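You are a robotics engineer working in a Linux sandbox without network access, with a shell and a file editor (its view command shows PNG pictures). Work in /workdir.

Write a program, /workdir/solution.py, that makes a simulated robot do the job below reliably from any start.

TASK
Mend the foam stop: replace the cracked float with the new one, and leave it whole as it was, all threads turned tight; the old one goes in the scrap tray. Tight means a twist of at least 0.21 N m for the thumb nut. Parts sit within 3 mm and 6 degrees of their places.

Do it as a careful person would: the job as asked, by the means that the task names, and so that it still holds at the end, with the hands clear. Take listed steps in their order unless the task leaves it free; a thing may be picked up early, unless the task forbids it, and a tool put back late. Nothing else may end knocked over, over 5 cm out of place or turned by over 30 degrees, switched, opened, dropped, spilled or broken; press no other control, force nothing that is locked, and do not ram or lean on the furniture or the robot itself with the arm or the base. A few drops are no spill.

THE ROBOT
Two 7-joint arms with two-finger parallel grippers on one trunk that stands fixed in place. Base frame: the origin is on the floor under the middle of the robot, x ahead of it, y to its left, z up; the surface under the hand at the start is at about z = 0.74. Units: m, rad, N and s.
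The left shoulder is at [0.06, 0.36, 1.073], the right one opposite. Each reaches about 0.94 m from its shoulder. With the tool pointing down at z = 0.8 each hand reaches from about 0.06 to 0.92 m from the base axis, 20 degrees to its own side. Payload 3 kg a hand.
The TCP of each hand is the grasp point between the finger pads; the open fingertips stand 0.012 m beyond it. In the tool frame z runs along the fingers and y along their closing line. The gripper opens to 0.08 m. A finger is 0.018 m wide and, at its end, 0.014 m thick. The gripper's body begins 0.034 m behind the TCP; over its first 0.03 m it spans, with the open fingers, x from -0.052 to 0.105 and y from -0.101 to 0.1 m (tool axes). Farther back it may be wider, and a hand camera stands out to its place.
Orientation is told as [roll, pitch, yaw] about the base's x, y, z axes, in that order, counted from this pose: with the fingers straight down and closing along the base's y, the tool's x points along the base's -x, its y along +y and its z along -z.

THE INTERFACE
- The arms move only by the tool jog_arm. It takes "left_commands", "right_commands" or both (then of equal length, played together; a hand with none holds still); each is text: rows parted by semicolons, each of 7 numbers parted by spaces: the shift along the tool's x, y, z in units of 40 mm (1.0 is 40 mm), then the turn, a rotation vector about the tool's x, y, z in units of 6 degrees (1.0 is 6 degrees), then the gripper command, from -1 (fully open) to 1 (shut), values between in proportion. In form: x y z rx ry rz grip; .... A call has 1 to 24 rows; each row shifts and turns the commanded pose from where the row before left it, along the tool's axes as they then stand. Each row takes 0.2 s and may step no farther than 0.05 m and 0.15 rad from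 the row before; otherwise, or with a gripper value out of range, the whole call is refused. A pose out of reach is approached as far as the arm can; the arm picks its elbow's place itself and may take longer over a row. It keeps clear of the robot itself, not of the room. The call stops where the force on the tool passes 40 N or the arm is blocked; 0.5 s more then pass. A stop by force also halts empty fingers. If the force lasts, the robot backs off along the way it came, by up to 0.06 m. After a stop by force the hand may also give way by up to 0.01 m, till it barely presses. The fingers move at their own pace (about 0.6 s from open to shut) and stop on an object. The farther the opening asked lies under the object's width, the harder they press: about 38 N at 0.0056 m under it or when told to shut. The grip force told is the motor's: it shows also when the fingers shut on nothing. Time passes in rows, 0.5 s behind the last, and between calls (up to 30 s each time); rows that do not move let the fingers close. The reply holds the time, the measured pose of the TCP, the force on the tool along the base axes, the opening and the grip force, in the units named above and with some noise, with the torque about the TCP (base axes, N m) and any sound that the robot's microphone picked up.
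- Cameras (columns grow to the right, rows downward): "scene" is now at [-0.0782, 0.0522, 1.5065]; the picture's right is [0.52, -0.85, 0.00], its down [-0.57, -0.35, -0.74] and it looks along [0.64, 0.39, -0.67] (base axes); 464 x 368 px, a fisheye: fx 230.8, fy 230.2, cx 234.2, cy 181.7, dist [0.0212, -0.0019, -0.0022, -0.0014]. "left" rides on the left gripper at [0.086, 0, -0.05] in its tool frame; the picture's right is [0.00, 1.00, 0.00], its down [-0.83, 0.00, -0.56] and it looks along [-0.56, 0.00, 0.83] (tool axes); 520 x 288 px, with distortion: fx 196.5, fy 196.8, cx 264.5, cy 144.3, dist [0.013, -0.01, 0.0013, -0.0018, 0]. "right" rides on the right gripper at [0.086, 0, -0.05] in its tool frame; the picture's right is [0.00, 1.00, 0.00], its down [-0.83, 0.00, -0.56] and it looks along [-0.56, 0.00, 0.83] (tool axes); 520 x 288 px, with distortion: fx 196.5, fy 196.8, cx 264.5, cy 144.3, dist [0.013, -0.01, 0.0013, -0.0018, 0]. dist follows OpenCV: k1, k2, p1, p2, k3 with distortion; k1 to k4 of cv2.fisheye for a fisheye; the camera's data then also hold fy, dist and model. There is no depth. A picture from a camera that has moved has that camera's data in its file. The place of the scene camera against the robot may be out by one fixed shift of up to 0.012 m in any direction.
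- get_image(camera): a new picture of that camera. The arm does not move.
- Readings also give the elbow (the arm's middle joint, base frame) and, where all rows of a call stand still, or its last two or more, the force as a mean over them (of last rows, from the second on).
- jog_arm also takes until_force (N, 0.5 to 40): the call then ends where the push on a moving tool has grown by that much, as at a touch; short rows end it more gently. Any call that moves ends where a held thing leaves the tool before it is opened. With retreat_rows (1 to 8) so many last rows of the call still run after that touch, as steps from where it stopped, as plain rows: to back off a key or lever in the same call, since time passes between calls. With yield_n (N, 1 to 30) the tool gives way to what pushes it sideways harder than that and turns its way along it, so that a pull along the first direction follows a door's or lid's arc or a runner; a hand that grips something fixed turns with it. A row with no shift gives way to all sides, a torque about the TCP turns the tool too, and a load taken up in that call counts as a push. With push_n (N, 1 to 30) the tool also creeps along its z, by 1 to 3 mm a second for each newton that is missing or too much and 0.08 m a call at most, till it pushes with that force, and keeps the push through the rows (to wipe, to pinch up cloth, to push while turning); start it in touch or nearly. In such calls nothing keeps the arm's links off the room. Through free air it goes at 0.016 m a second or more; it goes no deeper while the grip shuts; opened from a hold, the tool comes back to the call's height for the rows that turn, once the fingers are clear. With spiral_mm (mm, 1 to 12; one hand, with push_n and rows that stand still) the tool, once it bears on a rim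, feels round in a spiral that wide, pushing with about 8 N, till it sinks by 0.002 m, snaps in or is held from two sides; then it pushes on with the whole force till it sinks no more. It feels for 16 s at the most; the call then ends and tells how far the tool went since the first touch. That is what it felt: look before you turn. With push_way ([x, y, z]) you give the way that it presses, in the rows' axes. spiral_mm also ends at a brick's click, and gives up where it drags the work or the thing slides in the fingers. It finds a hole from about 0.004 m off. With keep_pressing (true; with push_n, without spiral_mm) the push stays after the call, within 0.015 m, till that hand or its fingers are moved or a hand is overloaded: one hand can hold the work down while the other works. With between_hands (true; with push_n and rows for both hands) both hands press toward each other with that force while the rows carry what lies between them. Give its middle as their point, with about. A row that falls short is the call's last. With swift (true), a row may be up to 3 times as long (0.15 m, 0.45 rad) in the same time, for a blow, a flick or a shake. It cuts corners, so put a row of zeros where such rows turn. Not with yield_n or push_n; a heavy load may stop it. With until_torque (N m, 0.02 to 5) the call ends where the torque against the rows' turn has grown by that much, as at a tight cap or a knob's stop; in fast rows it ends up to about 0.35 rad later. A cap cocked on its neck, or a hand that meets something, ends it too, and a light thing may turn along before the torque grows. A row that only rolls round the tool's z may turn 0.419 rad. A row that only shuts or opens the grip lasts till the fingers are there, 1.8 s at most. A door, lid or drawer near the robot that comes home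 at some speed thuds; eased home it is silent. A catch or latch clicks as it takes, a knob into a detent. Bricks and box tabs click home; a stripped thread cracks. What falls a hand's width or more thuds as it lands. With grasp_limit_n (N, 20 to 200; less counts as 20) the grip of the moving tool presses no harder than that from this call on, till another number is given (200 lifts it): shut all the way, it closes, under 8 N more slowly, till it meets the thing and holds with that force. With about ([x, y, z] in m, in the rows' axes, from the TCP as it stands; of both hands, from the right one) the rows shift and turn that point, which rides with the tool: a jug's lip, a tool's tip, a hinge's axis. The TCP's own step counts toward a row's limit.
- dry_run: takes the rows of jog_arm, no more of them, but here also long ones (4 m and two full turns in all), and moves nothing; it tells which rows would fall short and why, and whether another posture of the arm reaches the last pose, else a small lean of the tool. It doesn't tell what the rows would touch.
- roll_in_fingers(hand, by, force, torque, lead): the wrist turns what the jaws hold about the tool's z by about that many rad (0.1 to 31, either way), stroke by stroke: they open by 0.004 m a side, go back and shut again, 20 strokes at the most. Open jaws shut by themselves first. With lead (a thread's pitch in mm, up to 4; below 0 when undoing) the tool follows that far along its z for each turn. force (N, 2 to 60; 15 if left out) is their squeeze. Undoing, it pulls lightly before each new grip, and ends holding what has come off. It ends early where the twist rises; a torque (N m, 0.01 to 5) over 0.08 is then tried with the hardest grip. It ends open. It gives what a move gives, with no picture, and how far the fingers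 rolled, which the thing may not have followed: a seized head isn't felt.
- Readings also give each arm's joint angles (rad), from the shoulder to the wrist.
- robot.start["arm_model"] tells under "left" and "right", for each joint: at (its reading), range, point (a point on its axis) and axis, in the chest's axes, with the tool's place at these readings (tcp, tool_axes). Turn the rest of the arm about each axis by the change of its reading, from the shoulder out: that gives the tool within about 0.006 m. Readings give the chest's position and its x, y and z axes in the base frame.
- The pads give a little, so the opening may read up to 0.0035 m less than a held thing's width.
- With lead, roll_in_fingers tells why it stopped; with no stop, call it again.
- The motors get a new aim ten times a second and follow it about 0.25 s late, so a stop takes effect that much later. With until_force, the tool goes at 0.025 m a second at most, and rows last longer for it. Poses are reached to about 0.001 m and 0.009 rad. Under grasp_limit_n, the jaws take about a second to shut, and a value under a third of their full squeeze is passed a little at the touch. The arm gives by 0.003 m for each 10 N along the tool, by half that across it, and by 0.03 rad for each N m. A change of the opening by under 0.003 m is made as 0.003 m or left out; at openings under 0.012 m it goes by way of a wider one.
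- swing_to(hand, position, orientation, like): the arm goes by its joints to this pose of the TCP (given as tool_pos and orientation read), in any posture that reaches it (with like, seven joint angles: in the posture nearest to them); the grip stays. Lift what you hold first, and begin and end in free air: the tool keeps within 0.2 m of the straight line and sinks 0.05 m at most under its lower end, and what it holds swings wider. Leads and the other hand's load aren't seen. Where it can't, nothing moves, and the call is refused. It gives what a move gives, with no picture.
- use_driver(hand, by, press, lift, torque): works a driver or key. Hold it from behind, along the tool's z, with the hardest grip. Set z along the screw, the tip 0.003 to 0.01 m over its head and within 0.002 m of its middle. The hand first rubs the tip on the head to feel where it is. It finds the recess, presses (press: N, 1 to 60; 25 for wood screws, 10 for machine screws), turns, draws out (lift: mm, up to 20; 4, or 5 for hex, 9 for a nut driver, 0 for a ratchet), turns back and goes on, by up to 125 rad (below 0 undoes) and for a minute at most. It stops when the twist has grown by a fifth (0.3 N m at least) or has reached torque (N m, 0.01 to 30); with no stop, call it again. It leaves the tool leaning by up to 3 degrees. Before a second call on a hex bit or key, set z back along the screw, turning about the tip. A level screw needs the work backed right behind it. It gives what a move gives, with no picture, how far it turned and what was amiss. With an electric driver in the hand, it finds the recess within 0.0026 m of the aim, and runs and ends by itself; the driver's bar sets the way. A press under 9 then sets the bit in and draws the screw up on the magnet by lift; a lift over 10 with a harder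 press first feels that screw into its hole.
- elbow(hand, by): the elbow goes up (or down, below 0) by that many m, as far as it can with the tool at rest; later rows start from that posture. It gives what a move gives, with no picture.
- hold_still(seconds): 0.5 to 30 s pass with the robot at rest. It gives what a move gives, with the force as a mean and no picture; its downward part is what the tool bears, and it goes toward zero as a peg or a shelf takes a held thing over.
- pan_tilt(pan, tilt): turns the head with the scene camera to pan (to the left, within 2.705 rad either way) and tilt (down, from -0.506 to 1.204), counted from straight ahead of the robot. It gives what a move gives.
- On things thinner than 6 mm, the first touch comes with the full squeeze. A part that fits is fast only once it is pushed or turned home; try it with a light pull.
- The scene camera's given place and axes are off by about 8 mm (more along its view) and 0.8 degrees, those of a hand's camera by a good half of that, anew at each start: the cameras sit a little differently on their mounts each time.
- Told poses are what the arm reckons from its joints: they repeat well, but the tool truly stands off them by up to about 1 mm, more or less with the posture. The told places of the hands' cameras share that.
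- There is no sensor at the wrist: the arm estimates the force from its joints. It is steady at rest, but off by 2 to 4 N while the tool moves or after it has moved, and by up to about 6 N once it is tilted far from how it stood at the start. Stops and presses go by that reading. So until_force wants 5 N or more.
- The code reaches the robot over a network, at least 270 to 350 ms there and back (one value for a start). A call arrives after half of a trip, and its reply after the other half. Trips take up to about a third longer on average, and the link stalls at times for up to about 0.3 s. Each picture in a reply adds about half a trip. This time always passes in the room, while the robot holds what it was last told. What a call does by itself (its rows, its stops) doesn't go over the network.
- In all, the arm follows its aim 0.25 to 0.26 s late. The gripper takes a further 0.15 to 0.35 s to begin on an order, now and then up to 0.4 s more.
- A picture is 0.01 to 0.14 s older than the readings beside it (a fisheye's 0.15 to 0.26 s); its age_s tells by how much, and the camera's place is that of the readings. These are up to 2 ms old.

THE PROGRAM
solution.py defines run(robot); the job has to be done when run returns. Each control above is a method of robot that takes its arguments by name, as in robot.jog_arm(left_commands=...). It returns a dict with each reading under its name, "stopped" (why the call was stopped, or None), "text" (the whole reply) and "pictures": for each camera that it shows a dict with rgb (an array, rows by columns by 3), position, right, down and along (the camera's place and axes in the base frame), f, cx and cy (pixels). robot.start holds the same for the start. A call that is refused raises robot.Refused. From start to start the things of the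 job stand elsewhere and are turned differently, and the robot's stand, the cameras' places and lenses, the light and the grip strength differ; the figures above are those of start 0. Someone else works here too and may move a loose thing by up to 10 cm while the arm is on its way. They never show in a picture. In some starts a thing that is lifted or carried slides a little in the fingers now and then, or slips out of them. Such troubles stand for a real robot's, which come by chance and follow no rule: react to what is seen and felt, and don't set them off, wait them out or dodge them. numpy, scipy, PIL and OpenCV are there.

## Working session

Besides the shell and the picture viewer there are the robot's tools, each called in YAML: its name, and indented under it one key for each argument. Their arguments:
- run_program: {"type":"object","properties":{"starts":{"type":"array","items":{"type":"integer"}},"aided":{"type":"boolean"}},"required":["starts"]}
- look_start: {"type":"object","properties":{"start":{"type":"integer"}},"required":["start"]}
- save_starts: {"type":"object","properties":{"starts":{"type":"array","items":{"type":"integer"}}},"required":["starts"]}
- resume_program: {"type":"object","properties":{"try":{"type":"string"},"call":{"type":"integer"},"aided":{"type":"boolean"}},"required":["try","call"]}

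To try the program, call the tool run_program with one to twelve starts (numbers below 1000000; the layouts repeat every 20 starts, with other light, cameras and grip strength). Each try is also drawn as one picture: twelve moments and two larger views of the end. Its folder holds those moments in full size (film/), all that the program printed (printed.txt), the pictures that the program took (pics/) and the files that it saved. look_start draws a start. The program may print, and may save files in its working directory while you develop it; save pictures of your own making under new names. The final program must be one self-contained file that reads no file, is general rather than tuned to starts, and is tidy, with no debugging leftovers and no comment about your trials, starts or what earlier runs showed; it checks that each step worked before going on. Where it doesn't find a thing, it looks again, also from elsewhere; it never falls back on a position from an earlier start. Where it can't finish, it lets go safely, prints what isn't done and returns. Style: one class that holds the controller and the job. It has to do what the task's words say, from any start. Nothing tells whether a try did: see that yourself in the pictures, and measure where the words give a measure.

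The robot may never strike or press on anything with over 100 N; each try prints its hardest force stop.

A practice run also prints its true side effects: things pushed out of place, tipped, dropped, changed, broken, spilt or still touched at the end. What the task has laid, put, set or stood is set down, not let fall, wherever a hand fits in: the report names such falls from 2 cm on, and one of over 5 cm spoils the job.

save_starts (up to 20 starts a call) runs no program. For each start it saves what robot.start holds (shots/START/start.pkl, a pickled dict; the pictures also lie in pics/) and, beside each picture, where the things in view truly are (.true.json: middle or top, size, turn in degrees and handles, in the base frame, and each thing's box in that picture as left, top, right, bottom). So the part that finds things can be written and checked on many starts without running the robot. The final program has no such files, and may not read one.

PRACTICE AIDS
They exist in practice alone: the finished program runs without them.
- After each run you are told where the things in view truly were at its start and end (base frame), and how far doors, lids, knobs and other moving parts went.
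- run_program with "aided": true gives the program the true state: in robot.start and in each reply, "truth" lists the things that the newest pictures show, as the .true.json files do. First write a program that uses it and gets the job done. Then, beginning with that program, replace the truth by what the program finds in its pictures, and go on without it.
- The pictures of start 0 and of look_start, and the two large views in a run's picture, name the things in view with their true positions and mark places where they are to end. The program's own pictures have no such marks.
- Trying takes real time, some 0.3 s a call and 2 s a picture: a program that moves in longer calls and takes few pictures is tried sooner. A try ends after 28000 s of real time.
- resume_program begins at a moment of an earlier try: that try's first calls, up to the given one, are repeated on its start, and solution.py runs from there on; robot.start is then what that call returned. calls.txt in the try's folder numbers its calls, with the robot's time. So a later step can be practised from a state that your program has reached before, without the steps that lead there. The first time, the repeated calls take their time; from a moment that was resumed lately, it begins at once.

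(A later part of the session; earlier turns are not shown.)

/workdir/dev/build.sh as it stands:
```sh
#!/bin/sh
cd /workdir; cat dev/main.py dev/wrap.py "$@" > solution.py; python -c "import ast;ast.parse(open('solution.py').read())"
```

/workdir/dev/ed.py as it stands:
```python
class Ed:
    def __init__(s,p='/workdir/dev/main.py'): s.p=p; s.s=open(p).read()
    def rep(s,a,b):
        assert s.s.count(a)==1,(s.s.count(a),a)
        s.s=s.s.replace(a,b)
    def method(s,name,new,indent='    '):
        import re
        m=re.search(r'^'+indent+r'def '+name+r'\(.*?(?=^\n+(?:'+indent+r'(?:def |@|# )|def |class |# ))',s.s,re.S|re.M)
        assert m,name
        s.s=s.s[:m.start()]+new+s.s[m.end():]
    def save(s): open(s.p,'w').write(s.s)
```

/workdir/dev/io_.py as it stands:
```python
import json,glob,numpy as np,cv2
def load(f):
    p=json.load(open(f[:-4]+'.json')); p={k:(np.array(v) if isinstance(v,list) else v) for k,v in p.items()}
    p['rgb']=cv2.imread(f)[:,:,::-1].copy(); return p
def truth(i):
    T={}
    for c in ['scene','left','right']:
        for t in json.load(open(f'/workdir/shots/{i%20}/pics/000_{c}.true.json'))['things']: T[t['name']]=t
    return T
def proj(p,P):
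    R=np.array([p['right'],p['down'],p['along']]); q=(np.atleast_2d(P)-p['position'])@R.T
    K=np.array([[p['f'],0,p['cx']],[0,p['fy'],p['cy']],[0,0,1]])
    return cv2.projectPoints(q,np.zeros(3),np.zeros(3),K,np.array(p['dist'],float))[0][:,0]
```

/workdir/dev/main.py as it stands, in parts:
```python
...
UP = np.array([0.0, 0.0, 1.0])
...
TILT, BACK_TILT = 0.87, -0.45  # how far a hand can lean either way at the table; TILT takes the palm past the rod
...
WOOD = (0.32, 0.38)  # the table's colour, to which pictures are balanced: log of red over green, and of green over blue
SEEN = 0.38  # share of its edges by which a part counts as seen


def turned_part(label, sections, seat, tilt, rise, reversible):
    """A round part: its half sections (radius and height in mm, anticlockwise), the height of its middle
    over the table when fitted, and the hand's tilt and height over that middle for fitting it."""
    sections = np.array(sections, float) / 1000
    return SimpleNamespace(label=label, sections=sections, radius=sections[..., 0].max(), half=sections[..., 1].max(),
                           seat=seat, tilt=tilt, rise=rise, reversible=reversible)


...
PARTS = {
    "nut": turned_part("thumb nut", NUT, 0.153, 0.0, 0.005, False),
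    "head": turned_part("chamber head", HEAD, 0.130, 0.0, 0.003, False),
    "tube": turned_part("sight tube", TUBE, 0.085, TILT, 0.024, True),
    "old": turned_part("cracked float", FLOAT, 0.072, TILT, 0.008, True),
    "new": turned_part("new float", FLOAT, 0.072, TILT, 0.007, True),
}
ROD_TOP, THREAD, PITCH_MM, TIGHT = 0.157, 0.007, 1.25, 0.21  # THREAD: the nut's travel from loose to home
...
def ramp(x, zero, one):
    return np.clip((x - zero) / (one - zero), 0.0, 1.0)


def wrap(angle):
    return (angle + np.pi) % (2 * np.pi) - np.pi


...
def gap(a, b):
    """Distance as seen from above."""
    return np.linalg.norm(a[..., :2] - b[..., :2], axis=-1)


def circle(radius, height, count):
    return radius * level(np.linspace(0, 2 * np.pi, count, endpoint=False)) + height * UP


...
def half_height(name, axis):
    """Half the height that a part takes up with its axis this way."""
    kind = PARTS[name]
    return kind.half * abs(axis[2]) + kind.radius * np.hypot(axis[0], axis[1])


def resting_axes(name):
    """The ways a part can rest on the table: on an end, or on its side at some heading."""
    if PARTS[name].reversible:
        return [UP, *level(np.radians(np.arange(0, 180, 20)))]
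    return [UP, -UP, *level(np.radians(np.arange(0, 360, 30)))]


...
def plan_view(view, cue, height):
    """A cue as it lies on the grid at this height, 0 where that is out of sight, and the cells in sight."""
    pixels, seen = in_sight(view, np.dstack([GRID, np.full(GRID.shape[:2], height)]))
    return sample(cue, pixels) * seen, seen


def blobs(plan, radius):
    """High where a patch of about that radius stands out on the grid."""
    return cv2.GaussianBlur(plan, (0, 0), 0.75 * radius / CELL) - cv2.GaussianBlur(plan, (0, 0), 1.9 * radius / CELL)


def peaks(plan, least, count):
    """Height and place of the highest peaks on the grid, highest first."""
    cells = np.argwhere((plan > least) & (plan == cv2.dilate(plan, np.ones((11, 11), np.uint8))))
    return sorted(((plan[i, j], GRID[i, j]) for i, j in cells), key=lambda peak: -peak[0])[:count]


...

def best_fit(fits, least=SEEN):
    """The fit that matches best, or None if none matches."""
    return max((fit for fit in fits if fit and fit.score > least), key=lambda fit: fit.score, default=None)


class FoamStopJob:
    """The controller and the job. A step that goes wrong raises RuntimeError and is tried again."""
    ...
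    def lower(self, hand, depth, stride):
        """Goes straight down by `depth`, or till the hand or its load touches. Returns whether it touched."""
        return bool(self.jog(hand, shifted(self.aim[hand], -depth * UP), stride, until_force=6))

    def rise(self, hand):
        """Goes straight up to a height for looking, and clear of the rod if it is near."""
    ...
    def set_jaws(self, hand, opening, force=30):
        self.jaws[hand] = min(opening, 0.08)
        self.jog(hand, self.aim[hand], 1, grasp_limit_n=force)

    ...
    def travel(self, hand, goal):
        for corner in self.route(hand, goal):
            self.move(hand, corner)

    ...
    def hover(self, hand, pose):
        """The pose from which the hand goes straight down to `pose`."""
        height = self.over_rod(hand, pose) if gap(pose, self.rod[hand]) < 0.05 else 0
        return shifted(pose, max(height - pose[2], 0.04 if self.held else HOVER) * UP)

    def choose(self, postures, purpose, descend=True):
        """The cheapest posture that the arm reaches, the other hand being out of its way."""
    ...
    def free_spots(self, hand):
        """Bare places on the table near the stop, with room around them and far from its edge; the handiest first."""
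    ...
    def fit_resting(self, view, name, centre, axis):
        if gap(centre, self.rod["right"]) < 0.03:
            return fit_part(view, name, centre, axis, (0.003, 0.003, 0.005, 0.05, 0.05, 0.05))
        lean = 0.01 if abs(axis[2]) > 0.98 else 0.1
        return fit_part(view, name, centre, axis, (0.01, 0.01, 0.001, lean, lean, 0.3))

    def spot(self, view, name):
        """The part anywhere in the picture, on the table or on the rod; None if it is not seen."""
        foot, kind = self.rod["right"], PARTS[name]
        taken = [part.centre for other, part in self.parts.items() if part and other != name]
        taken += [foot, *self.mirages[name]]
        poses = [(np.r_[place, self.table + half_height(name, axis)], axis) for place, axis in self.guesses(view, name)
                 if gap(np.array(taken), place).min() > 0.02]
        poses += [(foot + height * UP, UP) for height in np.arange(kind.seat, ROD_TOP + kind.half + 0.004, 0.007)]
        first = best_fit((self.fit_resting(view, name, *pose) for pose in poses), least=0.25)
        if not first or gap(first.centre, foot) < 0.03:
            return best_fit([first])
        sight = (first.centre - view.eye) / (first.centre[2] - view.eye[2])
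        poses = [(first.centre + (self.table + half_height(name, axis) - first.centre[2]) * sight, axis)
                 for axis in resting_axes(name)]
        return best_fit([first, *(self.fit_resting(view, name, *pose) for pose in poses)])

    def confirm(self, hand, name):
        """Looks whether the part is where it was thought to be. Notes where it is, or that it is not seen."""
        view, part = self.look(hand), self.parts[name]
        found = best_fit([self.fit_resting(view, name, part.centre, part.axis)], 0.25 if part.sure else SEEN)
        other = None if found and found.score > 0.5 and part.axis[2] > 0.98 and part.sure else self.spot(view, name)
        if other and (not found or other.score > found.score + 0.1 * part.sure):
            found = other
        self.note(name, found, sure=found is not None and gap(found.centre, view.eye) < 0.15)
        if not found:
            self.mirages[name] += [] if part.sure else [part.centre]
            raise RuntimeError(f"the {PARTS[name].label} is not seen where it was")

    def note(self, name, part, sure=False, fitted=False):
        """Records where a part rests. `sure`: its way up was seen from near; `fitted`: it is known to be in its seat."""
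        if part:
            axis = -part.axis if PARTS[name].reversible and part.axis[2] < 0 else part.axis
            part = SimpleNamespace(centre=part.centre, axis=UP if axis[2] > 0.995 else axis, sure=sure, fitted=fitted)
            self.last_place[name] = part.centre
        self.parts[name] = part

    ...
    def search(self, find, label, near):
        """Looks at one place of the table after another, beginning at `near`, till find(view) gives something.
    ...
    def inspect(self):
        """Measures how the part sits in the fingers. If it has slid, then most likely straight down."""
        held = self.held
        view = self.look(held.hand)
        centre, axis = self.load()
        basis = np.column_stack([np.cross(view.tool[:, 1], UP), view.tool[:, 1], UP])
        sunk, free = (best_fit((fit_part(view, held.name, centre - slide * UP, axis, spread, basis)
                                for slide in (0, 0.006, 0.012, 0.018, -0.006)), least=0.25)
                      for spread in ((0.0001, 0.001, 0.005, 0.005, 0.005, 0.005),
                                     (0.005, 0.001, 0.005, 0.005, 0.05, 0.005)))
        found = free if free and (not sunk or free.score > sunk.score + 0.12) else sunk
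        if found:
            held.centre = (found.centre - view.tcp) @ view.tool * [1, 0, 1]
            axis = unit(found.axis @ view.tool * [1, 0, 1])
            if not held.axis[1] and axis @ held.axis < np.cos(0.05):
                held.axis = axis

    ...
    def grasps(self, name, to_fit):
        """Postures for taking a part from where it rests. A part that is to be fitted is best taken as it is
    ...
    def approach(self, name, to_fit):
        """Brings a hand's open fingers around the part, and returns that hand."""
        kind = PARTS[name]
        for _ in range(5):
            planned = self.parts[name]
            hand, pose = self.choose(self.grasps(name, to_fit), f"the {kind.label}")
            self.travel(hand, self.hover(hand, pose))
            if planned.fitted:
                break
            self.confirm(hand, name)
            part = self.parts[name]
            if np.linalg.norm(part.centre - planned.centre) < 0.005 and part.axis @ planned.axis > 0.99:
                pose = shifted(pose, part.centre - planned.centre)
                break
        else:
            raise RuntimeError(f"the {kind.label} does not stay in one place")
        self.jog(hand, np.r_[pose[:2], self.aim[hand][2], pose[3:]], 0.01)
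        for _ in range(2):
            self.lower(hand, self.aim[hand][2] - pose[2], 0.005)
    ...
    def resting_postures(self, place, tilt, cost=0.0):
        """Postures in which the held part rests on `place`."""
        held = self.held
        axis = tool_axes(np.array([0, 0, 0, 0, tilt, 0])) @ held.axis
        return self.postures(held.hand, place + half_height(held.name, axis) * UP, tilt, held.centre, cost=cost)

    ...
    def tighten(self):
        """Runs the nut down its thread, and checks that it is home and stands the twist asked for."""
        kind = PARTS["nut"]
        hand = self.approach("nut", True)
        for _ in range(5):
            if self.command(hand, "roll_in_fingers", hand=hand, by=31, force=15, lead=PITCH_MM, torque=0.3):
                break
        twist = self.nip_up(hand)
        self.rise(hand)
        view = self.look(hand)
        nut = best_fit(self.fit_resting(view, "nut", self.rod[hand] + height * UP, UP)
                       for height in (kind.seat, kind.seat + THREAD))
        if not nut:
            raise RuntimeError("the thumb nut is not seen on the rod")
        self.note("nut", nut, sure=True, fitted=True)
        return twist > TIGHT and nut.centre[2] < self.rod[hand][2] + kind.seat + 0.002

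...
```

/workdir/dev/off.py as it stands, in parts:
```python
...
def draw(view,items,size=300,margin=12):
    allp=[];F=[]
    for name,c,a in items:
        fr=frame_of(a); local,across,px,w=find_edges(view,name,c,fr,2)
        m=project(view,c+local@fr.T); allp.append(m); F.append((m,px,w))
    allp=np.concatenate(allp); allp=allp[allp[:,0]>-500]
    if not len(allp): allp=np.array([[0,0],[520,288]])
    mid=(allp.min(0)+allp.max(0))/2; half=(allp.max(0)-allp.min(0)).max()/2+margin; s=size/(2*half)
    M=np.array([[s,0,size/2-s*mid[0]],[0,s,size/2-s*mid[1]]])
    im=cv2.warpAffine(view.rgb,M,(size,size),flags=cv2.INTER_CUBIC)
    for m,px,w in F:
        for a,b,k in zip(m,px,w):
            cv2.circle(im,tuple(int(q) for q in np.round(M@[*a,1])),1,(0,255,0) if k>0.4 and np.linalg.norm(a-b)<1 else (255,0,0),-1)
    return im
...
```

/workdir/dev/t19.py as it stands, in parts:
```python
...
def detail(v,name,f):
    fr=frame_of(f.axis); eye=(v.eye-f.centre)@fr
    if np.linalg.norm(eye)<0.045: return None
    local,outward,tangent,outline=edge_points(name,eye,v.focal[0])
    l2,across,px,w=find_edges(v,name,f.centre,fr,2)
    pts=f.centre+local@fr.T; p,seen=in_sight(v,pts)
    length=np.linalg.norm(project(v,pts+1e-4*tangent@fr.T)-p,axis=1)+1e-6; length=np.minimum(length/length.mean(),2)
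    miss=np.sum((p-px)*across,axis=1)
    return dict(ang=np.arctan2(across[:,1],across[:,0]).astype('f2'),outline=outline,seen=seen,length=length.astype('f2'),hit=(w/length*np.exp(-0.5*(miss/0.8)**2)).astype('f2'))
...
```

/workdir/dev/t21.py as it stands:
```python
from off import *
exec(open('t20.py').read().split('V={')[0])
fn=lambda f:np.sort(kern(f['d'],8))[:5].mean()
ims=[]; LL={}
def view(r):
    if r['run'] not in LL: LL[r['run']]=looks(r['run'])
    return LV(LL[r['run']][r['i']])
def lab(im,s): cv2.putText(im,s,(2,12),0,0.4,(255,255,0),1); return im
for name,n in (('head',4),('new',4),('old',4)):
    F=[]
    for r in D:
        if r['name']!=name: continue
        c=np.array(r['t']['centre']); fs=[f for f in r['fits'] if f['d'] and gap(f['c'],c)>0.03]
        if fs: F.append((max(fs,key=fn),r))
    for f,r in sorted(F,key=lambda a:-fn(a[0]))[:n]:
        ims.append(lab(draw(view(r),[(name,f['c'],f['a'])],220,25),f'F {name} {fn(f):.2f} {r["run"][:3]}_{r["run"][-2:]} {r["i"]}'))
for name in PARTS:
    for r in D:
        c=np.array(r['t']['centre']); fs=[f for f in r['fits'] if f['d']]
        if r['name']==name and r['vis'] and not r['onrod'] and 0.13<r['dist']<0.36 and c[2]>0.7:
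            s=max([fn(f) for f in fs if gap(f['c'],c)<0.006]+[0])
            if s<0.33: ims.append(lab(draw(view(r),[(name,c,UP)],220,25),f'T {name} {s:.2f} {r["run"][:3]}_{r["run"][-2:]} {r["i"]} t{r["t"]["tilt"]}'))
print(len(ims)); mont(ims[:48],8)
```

View /workdir/pics/a.png

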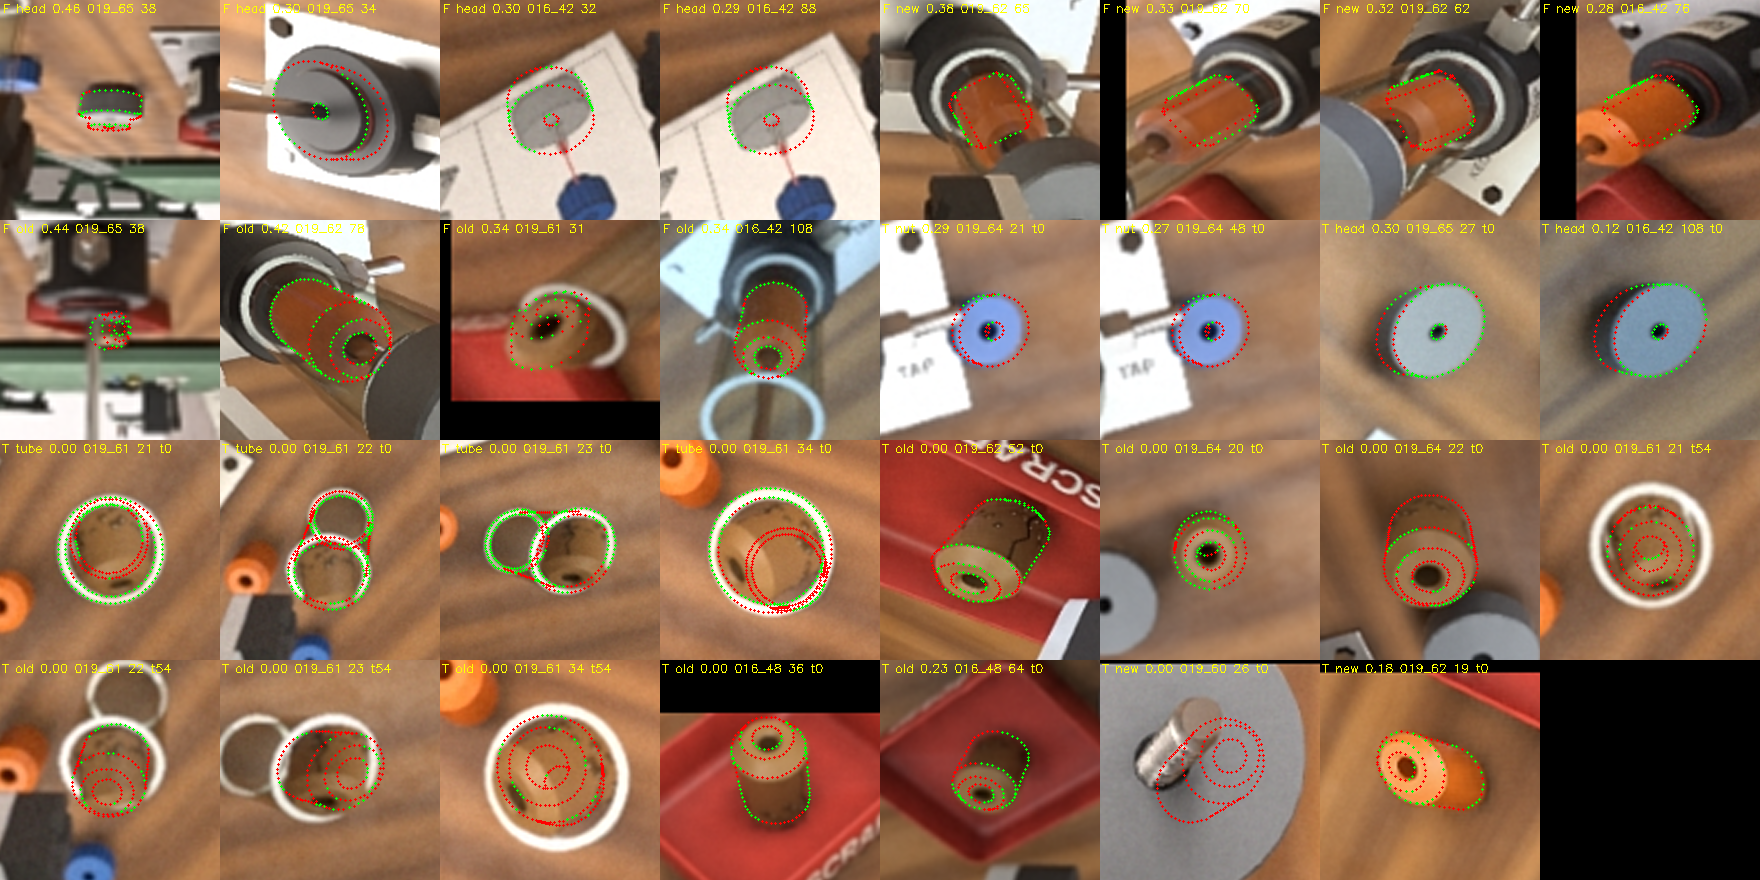

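```bash
cd /workdir/dev && export OMP_NUM_THREADS=1 OPENBLAS_NUM_THREADS=1 && python t13.py '01[69]_*' > /tmp/before.txt; python - <<'EOF'
from ed import Ed
e = Ed()
e.rep('''        score = np.mean(weight * np.exp(-0.5 * ((miss + slopes @ move) / 0.8) ** 2))
    return x, score
''', '''    matched = np.exp(-0.5 * ((miss + slopes @ move) / 0.8) ** 2) * weight
    sides = np.maximum(circle(1, 0, 8)[:, :2] @ np.vstack([edges[1] for edges in found]).T, 0) ** 8
    shares = sides @ matched / (sides @ np.concatenate([edges[4] for edges in found]) + 1e-9)
    return x, np.sort(shares)[:7].mean()
''')
e.rep('''    x, score = np.zeros(len(spread)), 0.0
''', '''    x = np.zeros(len(spread))
''')
e.rep('''    return local, across, pixels + shift[:, None] * across, weight * np.minimum(length / np.mean(length), 2)
''', '''    length = np.minimum(length / np.mean(length), 2)
    return local, across, pixels + shift[:, None] * across, weight * length, length
''')
e.rep('(local, across, pixels, _) in zip', '(local, across, pixels, *_) in zip')
e.rep('''        plan = blobs(plan_view(view, view.cues[name], self.table + min(kind.half, kind.radius))[0], kind.radius)
        found = [(place, axis) for _, place in peaks(plan * self.surface, 0.08, 4) for axis in resting_axes(name)]
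''', '''        found = []
        for height, axes in ((min(kind.half, kind.radius), resting_axes(name)), (1.9 * kind.half, [UP])):
            plan = blobs(plan_view(view, view.cues[name], self.table + height)[0], kind.radius)
            found += [(place, axis) for _, place in peaks(plan * self.surface, 0.04, 5) for axis in axes]
''')
e.save()
EOF
sed -i 's/local,across,px,w=find_edges/local,across,px,w,_=find_edges/' off.py; sed -i 's/l2,across,px,w=find_edges/l2,across,px,w,_=find_edges/' t19.py
python t13.py '01[69]_*' > /tmp/after.txt; paste -d'\n' /tmp/before.txt /tmp/after.txt
```

```text
head  held        n= 72 score pct0/10/50 [0.31 0.37 0.48] xy rms 1.2 max 2.1 z mean -1.2 sd 0.7 [('64', 46), ('52', 44), ('43', 54)]
head  held        n= 72 score pct0/10/50 [0.29 0.35 0.45] xy rms 1.2 max 2.1 z mean -1.2 sd 0.7 [('43', 54), ('64', 46), ('62', 56)]
head  rod_near    n= 11 score pct0/10/50 [0.72 0.72 0.76] xy rms 1.1 max 1.6 z mean -0.9 sd 0.7 [('46', 61), ('49', 47), ('44', 51)]
head  rod_near    n= 11 score pct0/10/50 [0.72 0.73 0.77] xy rms 1.1 max 1.6 z mean -0.9 sd 0.7 [('46', 61), ('44', 51), ('49', 47)]
head  table_far   n=102 score pct0/10/50 [0.31 0.62 0.81] xy rms 2.1 max 4.2 z mean -0.3 sd 0.3 [('61', 33), ('45', 25), ('47', 41)]
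head  table_far   n=102 score pct0/10/50 [0.22 0.59 0.81] xy rms 2.1 max 4.2 z mean -0.3 sd 0.3 [('61', 33), ('45', 26), ('43', 28)]
head  table_grip  n= 13 score pct0/10/50 [0.46 0.47 0.62] xy rms 1.2 max 2.1 z mean -1.4 sd 0.5 [('64', 45), ('52', 43), ('48', 51)]
head  table_grip  n= 13 score pct0/10/50 [0.41 0.46 0.61] xy rms 1.2 max 2.1 z mean -1.4 sd 0.5 [('64', 45), ('52', 43), ('48', 51)]
head  table_near  n= 39 score pct0/10/50 [0.17 0.6  0.79] xy rms 1.4 max 2.8 z mean -0.6 sd 0.6 [('64', 23), ('64', 31), ('64', 35)]
head  table_near  n= 39 score pct0/10/50 [0.13 0.59 0.78] xy rms 1.4 max 2.8 z mean -0.6 sd 0.6 [('64', 23), ('64', 31), ('44', 31)]
new   held        n= 39 score pct0/10/50 [0.17 0.6  0.69] xy rms 1.2 max 3.7 z mean -1.3 sd 0.4 [('44', 36), ('62', 36), ('40', 34)]
new   held        n= 39 score pct0/10/50 [0.14 0.54 0.64] xy rms 1.2 max 3.7 z mean -1.3 sd 0.4 [('44', 36), ('62', 36), ('40', 34)]
new   rod_far     n= 13 score pct0/10/50 [0.62 0.63 0.67] xy rms 0.7 max 1.1 z mean 0.8 sd 0.7 [('51', 35), ('47', 35), ('64', 39)]
new   rod_far     n= 13 score pct0/10/50 [0.6  0.6  0.64] xy rms 0.7 max 1.1 z mean 0.8 sd 0.7 [('51', 35), ('64', 39), ('62', 37)]
new   table_far   n= 61 score pct0/10/50 [0.   0.47 0.64] xy rms 1.6 max 4.1 z mean -0.3 sd 0.3 [('60', 26), ('40', 23), ('60', 13)]
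new   table_far   n= 61 score pct0/10/50 [0.   0.45 0.61] xy rms 1.6 max 4.1 z mean -0.3 sd 0.3 [('60', 26), ('40', 23), ('47', 19)]
new   table_grip  n= 16 score pct0/10/50 [0.65 0.66 0.85] xy rms 1.2 max 1.9 z mean -1.2 sd 0.4 [('65', 29), ('51', 31), ('62', 33)]
new   table_grip  n= 16 score pct0/10/50 [0.6  0.62 0.83] xy rms 1.2 max 1.9 z mean -1.2 sd 0.4 [('65', 29), ('62', 33), ('52', 31)]
new   table_near  n= 17 score pct0/10/50 [0.47 0.57 0.64] xy rms 0.9 max 2.0 z mean -0.4 sd 0.3 [('50', 30), ('62', 32), ('51', 30)]
new   table_near  n= 17 score pct0/10/50 [0.45 0.55 0.62] xy rms 0.9 max 2.0 z mean -0.4 sd 0.3 [('50', 30), ('62', 32), ('51', 30)]
nut   held        n= 86 score pct0/10/50 [0.38 0.46 0.61] xy rms 1.1 max 2.7 z mean -0.9 sd 0.9 [('50', 50), ('50', 14), ('50', 12)]
nut   held        n= 86 score pct0/10/50 [0.29 0.41 0.55] xy rms 1.1 max 2.7 z mean -0.9 sd 0.9 [('50', 14), ('46', 14), ('50', 13)]
nut   rod_near    n= 23 score pct0/10/50 [0.7  0.77 0.83] xy rms 0.9 max 1.2 z mean -0.4 sd 0.9 [('44', 57), ('47', 55), ('48', 64)]
nut   rod_near    n= 23 score pct0/10/50 [0.62 0.75 0.82] xy rms 0.9 max 1.2 z mean -0.4 sd 0.9 [('44', 57), ('43', 62), ('47', 55)]
nut   table_far   n=154 score pct0/10/50 [0.31 0.71 0.88] xy rms 2.1 max 6.7 z mean -0.3 sd 0.2 [('64', 48), ('64', 21), ('49', 35)]
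nut   table_far   n=154 score pct0/10/50 [0.29 0.68 0.87] xy rms 2.1 max 6.7 z mean -0.3 sd 0.2 [('64', 48), ('64', 21), ('49', 35)]
nut   table_grip  n= 11 score pct0/10/50 [0.4  0.6  0.68] xy rms 1.4 max 2.5 z mean -0.4 sd 0.6 [('50', 49), ('40', 51), ('49', 49)]
nut   table_grip  n= 11 score pct0/10/50 [0.35 0.58 0.63] xy rms 1.4 max 2.5 z mean -0.4 sd 0.6 [('50', 49), ('40', 51), ('52', 49)]
nut   table_near  n= 38 score pct0/10/50 [0.44 0.75 0.83] xy rms 1.5 max 3.2 z mean -0.3 sd 0.4 [('47', 49), ('62', 53), ('64', 28)]
nut   table_near  n= 38 score pct0/10/50 [0.37 0.75 0.83] xy rms 1.5 max 3.2 z mean -0.3 sd 0.4 [('47', 49), ('64', 28), ('62', 53)]
old   held        n= 65 score pct0/10/50 [0.12 0.58 0.69] xy rms 1.3 max 4.7 z mean -1.6 sd 0.8 [('48', 24), ('50', 27), ('64', 24)]
old   held        n= 65 score pct0/10/50 [0.1  0.52 0.66] xy rms 1.3 max 4.7 z mean -1.6 sd 0.8 [('48', 24), ('50', 27), ('52', 26)]
old   rod_far     n=  4 score pct0/10/50 [0.57 0.57 0.62] xy rms 0.9 max 1.4 z mean -0.4 sd 0.1 [('45', 25), ('45', 28), ('45', 27)]
old   rod_far     n=  4 score pct0/10/50 [0.56 0.56 0.61] xy rms 0.9 max 1.4 z mean -0.4 sd 0.1 [('45', 25), ('45', 28), ('45', 27)]
old   rod_grip    n=  2 score pct0/10/50 [0.56 0.57 0.61] xy rms 0.8 max 1.0 z mean -2.1 sd 0.1 [('45', 29), ('45', 26)]
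old   rod_grip    n=  2 score pct0/10/50 [0.52 0.53 0.57] xy rms 0.8 max 1.0 z mean -2.1 sd 0.1 [('45', 29), ('45', 26)]
old   table_far   n= 92 score pct0/10/50 [0.26 0.61 0.7 ] xy rms 1.7 max 4.3 z mean -0.3 sd 0.3 [('47', 55), ('47', 41), ('42', 96)]
old   table_far   n= 92 score pct0/10/50 [0.22 0.58 0.68] xy rms 1.7 max 4.3 z mean -0.3 sd 0.3 [('47', 55), ('47', 41), ('42', 96)]
old   table_grip  n=  1 score pct0/10/50 [0.37 0.37 0.37] xy rms 1.7 max 1.7 z mean -1.1 sd 0.0 [('64', 23)]
old   table_grip  n=  1 score pct0/10/50 [0.32 0.32 0.32] xy rms 1.7 max 1.7 z mean -1.1 sd 0.0 [('64', 23)]
old   table_near  n= 18 score pct0/10/50 [0.41 0.48 0.62] xy rms 1.3 max 2.3 z mean -0.5 sd 0.3 [('64', 22), ('52', 28), ('48', 33)]
old   table_near  n= 18 score pct0/10/50 [0.4  0.46 0.59] xy rms 1.3 max 2.3 z mean -0.5 sd 0.3 [('64', 22), ('52', 28), ('48', 33)]
tube  held        n= 83 score pct0/10/50 [0.37 0.45 0.58] xy rms 1.0 max 2.0 z mean -0.5 sd 0.6 [('50', 39), ('50', 20), ('50', 40)]
tube  held        n= 83 score pct0/10/50 [0.35 0.41 0.56] xy rms 1.0 max 2.0 z mean -0.5 sd 0.6 [('50', 39), ('50', 20), ('50', 40)]
tube  rod_far     n= 11 score pct0/10/50 [0.53 0.57 0.62] xy rms 1.1 max 1.7 z mean 0.4 sd 0.8 [('51', 41), ('52', 41), ('48', 48)]
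tube  rod_far     n= 11 score pct0/10/50 [0.52 0.56 0.61] xy rms 1.1 max 1.7 z mean 0.4 sd 0.8 [('51', 41), ('52', 41), ('48', 48)]
tube  rod_near    n=  2 score pct0/10/50 [0.52 0.52 0.54] xy rms 1.0 max 1.3 z mean 0.6 sd 0.9 [('64', 43), ('50', 41)]
tube  rod_near    n=  2 score pct0/10/50 [0.5  0.5  0.53] xy rms 1.0 max 1.3 z mean 0.6 sd 0.9 [('64', 43), ('50', 41)]
tube  table_far   n= 40 score pct0/10/50 [0.54 0.62 0.78] xy rms 1.5 max 3.5 z mean -0.1 sd 0.2 [('61', 24), ('49', 29), ('61', 21)]
tube  table_far   n= 40 score pct0/10/50 [0.53 0.6  0.77] xy rms 1.5 max 3.5 z mean -0.1 sd 0.2 [('61', 24), ('61', 21), ('49', 29)]
tube  table_grip  n= 14 score pct0/10/50 [0.55 0.61 0.74] xy rms 1.0 max 1.7 z mean -0.4 sd 0.5 [('50', 37), ('52', 37), ('51', 37)]
tube  table_grip  n= 14 score pct0/10/50 [0.53 0.57 0.71] xy rms 1.0 max 1.7 z mean -0.4 sd 0.5 [('50', 37), ('52', 37), ('51', 37)]
tube  table_near  n= 39 score pct0/10/50 [0.   0.75 0.81] xy rms 1.0 max 1.5 z mean 0.0 sd 0.4 [('64', 28), ('61', 34), ('43', 34)]
tube  table_near  n= 39 score pct0/10/50 [0.   0.74 0.8 ] xy rms 1.0 max 1.5 z mean 0.0 sd 0.4 [('64', 28), ('61', 34), ('43', 35)]
```

```bash
cd /workdir/dev && export OMP_NUM_THREADS=1 OPENBLAS_NUM_THREADS=1; time (python t19.py 0 & python t19.py 1; wait); python t20.py | grep -E "^[a-z]|now|low6"; sed -i 's/^fn=.*/fn=lambda f:f["s"]/; s/s<0.33/s<0.42/' t21.py; python t21.py
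```

```text
nut
  now        n 62 none 0 true low [0.37 0.58 0.74 0.82 0.85] false top [0.29 0.29 0.27 0.   0.   0.  ]
  k8 low6    n 62 none 0 true low [0.33 0.53 0.7  0.8  0.84] false top [0.25 0.24 0.22 0.   0.   0.  ]
head
  now        n 38 none 0 true low [0.62 0.71 0.74 0.78 0.84] false top [0.53 0.4  0.37 0.37 0.35 0.31]
  k8 low6    n 38 none 0 true low [0.59 0.69 0.71 0.76 0.82] false top [0.49 0.34 0.34 0.33 0.31 0.28]
tube
  now        n 27 none 4 true low [0.7  0.72 0.76 0.78 0.8 ] false top [0.33 0.29 0.29 0.26 0.24 0.21]
  k8 low6    n 27 none 4 true low [0.67 0.69 0.73 0.76 0.78] false top [0.27 0.25 0.24 0.22 0.2  0.15]
old
  now        n 40 none 6 true low [0.27 0.4  0.46 0.56 0.62] false top [0.48 0.45 0.45 0.37 0.34 0.27]
  k8 low6    n 40 none 6 true low [0.22 0.37 0.43 0.52 0.59] false top [0.45 0.45 0.4  0.34 0.31 0.24]
new
  now        n 32 none 1 true low [0.23 0.26 0.37 0.6  0.67] false top [0.44 0.44 0.39 0.38 0.29 0.22]
  k8 low6    n 32 none 1 true low [0.21 0.25 0.36 0.58 0.66] false top [0.4  0.38 0.34 0.34 0.28 0.2 ]
31
real	2m43.710s
user	5m15.376s
sys	0m0.434s
```

View /workdir/pics/a.png

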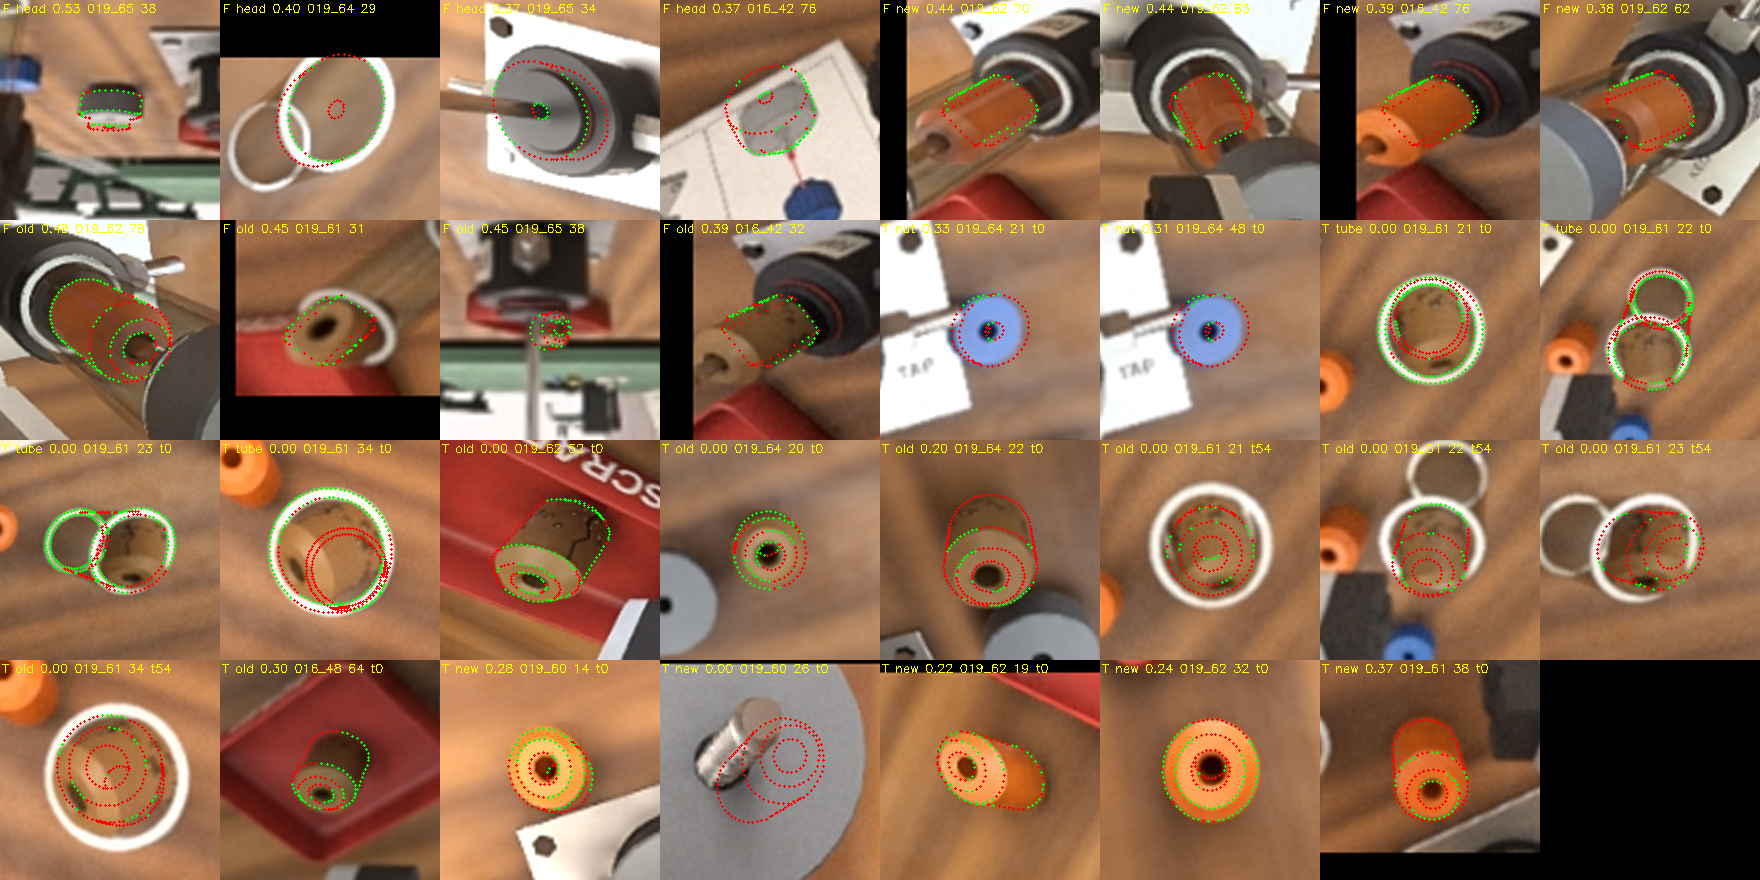

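```bash
cd /workdir/dev && export OMP_NUM_THREADS=1 OPENBLAS_NUM_THREADS=1 && python - <<'EOF'
from ed import Ed
e = Ed()
e.rep('''        found = []
        for height, axes in ((min(kind.half, kind.radius), resting_axes(name)), (1.9 * kind.half, [UP])):
            plan = blobs(plan_view(view, view.cues[name], self.table + height)[0], kind.radius)
            found += [(place, axis) for _, place in peaks(plan * self.surface, 0.04, 5) for axis in axes]
''', '''        cue, found = ramp(view.cues[name], 0.55, 0.85) if name == "old" else view.cues[name], []
        for height, axes in ((min(kind.half, kind.radius), resting_axes(name)), (1.9 * kind.half, [UP])):
            plan = cv2.morphologyEx(plan_view(view, cue, self.table + height)[0], cv2.MORPH_CLOSE, np.ones((5, 5)))
            found += [(place, axis) for _, place in peaks(blobs(plan, kind.radius) * self.surface, 0.06, 4) for axis in axes]
''')
e.rep('''        first = best_fit((self.fit_resting(view, name, *pose) for pose in poses), least=0.25)
''', '''        first = best_fit((self.fit_resting(view, name, *pose) for pose in poses), least=0.15)
''')
e.rep('''        poses = [(first.centre + (self.table + half_height(name, axis) - first.centre[2]) * sight, axis)
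                 for axis in resting_axes(name)]
''', '''        poses = [(first.centre + (self.table + half_height(name, axis) - first.centre[2]) * sight + shift, axis)
                 for axis in resting_axes(name) for shift in circle(0.004 * abs(axis[2]), 0, 4 if axis[2] else 1)]
''')
e.save()
EOF
time (python t19.py 0 & python t19.py 1; wait); python t20.py | grep -E "^[a-z]|now|low6";  python t21.py
```

```text
nut
  now        n 62 none 0 true low [0.37 0.58 0.73 0.82 0.86] false top [0.29 0.29 0.27 0.   0.   0.  ]
  k8 low6    n 62 none 0 true low [0.34 0.54 0.7  0.8  0.84] false top [0.26 0.24 0.22 0.   0.   0.  ]
head
  now        n 38 none 0 true low [0.63 0.71 0.74 0.79 0.84] false top [0.51 0.43 0.37 0.36 0.34 0.31]
  k8 low6    n 38 none 0 true low [0.6  0.69 0.71 0.76 0.82] false top [0.49 0.4  0.34 0.33 0.3  0.28]
tube
  now        n 27 none 4 true low [0.7  0.72 0.75 0.78 0.8 ] false top [0.33 0.31 0.31 0.29 0.26 0.23]
  k8 low6    n 27 none 4 true low [0.67 0.69 0.73 0.76 0.78] false top [0.26 0.24 0.24 0.23 0.21 0.16]
old
  now        n 40 none 4 true low [0.38 0.44 0.47 0.57 0.63] false top [0.48 0.44 0.39 0.36 0.33 0.26]
  k8 low6    n 40 none 4 true low [0.36 0.42 0.44 0.53 0.61] false top [0.45 0.39 0.35 0.34 0.3  0.24]
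new
  now        n 32 none 1 true low [0.45 0.5  0.52 0.61 0.69] false top [0.43 0.39 0.38 0.37 0.3  0.24]
  k8 low6    n 32 none 1 true low [0.41 0.46 0.49 0.58 0.66] false top [0.41 0.34 0.34 0.32 0.28 0.21]
26
real	2m39.421s
user	5m7.220s
sys	0m0.315s
```

View /workdir/pics/a.png

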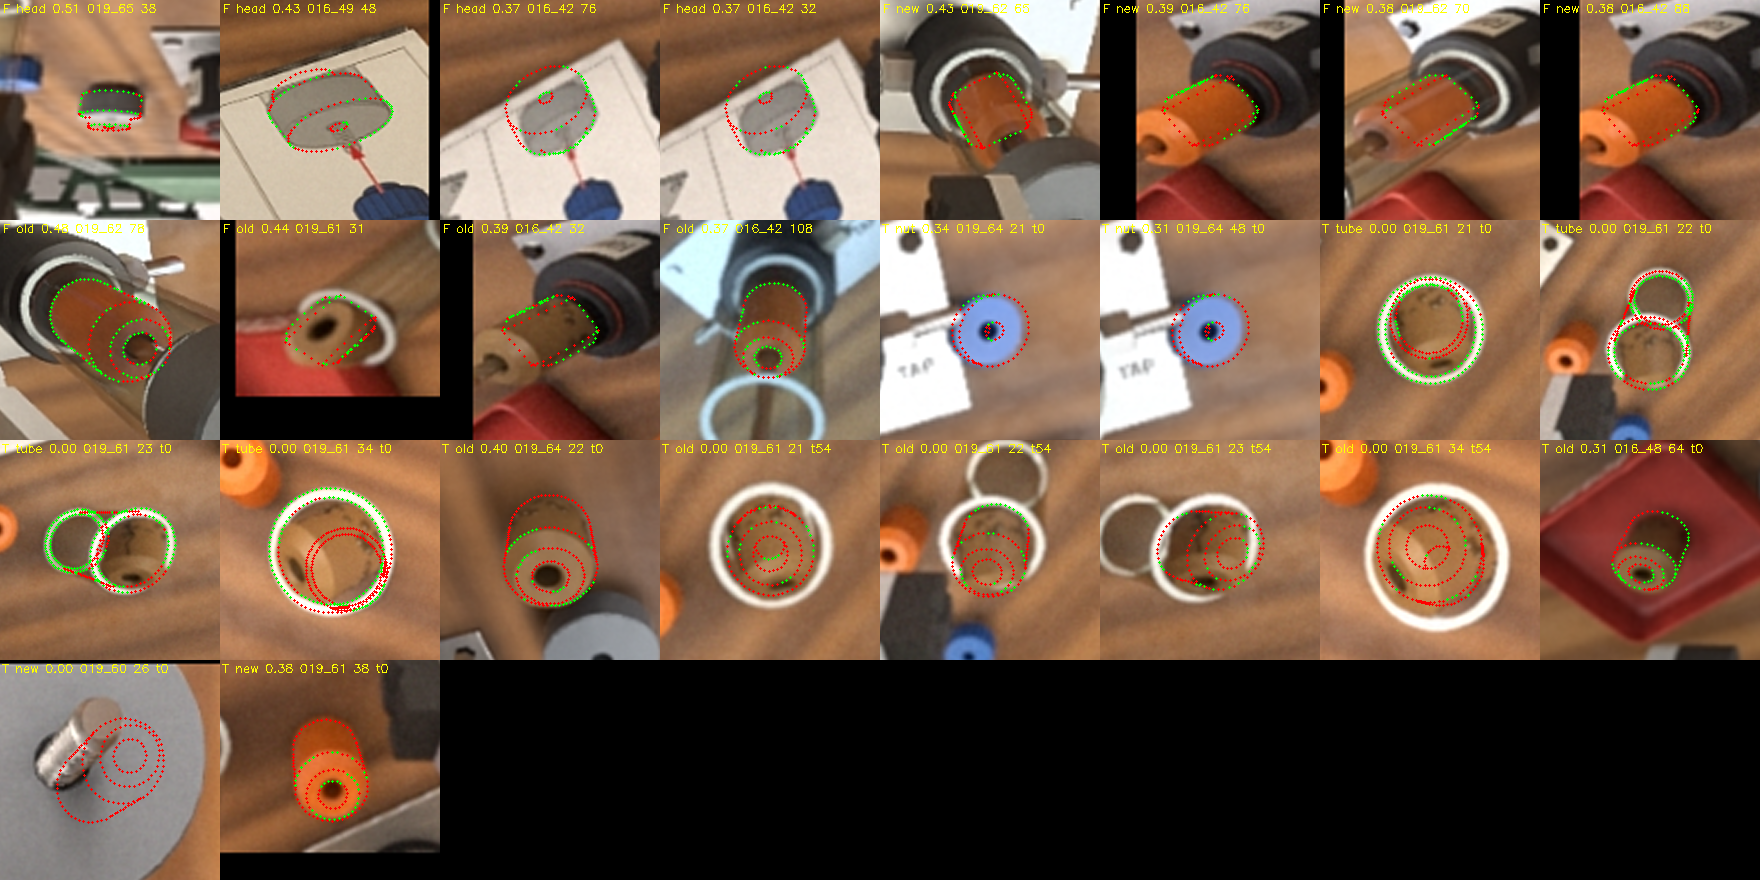

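```bash
cd /workdir/dev && python - <<'EOF'
from ed import Ed
e = Ed()
e.rep('''SEEN = 0.38  # share of its edges by which a part counts as seen
''', '''FAINT = 0.23  # share of its edges by which a part counts as seen where it is known to be
''')
e.rep('''def turned_part(label, sections, seat, tilt, rise, reversible):
    """A round part: its half sections (radius and height in mm, anticlockwise), the height of its middle
    over the table when fitted, and the hand's tilt and height over that middle for fitting it."""''',
'''def turned_part(label, sections, seat, tilt, rise, plain, reversible):
    """A round part: its half sections (radius and height in mm, anticlockwise), the height of its middle
    over the table when fitted, the hand's tilt and height over that middle for fitting it, and the share
    of its edges by which it counts as seen anywhere."""''')
e.rep("seat=seat, tilt=tilt, rise=rise, reversible=reversible)", "seat=seat, tilt=tilt, rise=rise, plain=plain, reversible=reversible)")
e.rep('0.153, 0.0, 0.005, False)', '0.153, 0.0, 0.005, 0.35, False)')
e.rep('0.130, 0.0, 0.003, False)', '0.130, 0.0, 0.003, 0.47, False)')
e.rep('0.085, TILT, 0.024, True)', '0.085, TILT, 0.024, 0.38, True)')
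e.rep('0.072, TILT, 0.008, True)', '0.072, TILT, 0.008, 0.36, True)')
e.rep('0.072, TILT, 0.007, True)', '0.072, TILT, 0.007, 0.4, True)')
e.rep('def best_fit(fits, least=SEEN):', 'def best_fit(fits, least=FAINT):')
e.rep('return best_fit([first])', 'return best_fit([first], kind.plain)')
e.rep('return best_fit([first, *(self.fit_resting(view, name, *pose) for pose in poses)])', 'return best_fit([first, *(self.fit_resting(view, name, *pose) for pose in poses)], kind.plain)')
e.rep('''part.axis)], 0.25 if part.sure else SEEN)''', '''part.axis)], FAINT if part.sure else PARTS[name].plain)''')
e.rep('''        self.note(name, found, sure=found is not None and gap(found.centre, view.eye) < 0.15)
        if not found:
            self.mirages[name] += [] if part.sure else [part.centre]
            raise RuntimeError(f"the {PARTS[name].label} is not seen where it was")
''', '''        if not found:
            self.forget(name)
            raise RuntimeError(f"the {PARTS[name].label} is not seen where it was")
        self.note(name, found, sure=gap(found.centre, view.eye) < 0.15)

    def forget(self, name):
        """Counts a part as lost. A place where it was only seen from afar is passed over in the next search."""
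        part, self.parts[name] = self.parts[name], None
        if not part.sure:
            self.mirages[name].append(part.centre)
''')
e.rep('''for slide in (0, 0.006, 0.012, 0.018, -0.006)), least=0.25)''', '''for slide in (0, 0.006, 0.012, 0.018, -0.006)))''')
e.rep('''            hand, pose = self.choose(self.grasps(name, to_fit), f"the {kind.label}")
''', '''            try:
                hand, pose = self.choose(self.grasps(name, to_fit), f"the {kind.label}")
            except RuntimeError:
                self.forget(name)
                raise
''')
e.rep('''        nut = best_fit(self.fit_resting(view, "nut", self.rod[hand] + height * UP, UP)
                       for height in (kind.seat, kind.seat + THREAD))''', '''        nut = best_fit((self.fit_resting(view, "nut", self.rod[hand] + height * UP, UP)
                        for height in (kind.seat, kind.seat + THREAD)), kind.plain)''')
e.save()
w = Ed('/workdir/dev/wrap.py'); w.rep('least=SEEN', 'least=FAINT'); w.save()
EOF
grep -n SEEN main.py; cat > fault2.py <<'EOF'


# ---- practice only: lays parts down the wrong way, to exercise the recovery
PLAN = None
_rod = FoamStopJob.put_on_rod
def _faulty(self):
    global PLAN, _rng
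    if PLAN is None:
        _rng = np.random.default_rng(int(1e4 * abs(self.robot.start['left_tool_pos'][0] + 7 * self.robot.start['right_tool_pos'][1])) + SEED)
        PLAN = {k for k in STEPS if _rng.random() < CHANCE}
        print('PLAN', PLAN)
    if self._k in PLAN:
        PLAN.remove(self._k); h = self.held; hand = h.hand
        tilt = -0.45 if self.aim[hand][4] > 0.4 else _rng.choice([1.15, 1.35])
        ps = []
        for cost, spot in self.free_spots(hand):
            for p in self.resting_postures(spot, tilt, cost + _rng.random()):
                p[2][2] = max(p[2][2] + 0.003, self.table + (0.02 if tilt < 0 else 0.04 if tilt < 1.2 else 0.058)); ps.append(p)
        hand, pose = self.choose(ps, 'fault'); self.travel(hand, self.hover(hand, pose))
        self.lower(hand, self.aim[hand][2] - pose[2], 0.004)
        print(f'FAULT lay {h.name} at {self.aim[hand]}')
        self.held = None; self.set_jaws(hand, 0.08); self.rise(hand); self.held = h
        self.set_jaws(hand, 0)
    return _rod(self)
FoamStopJob.put_on_rod = _faulty
SEED, STEPS, CHANCE = 0, range(6, 10), 0.8
EOF
./build.sh dev/fault2.py
```

```text
(no output)
```

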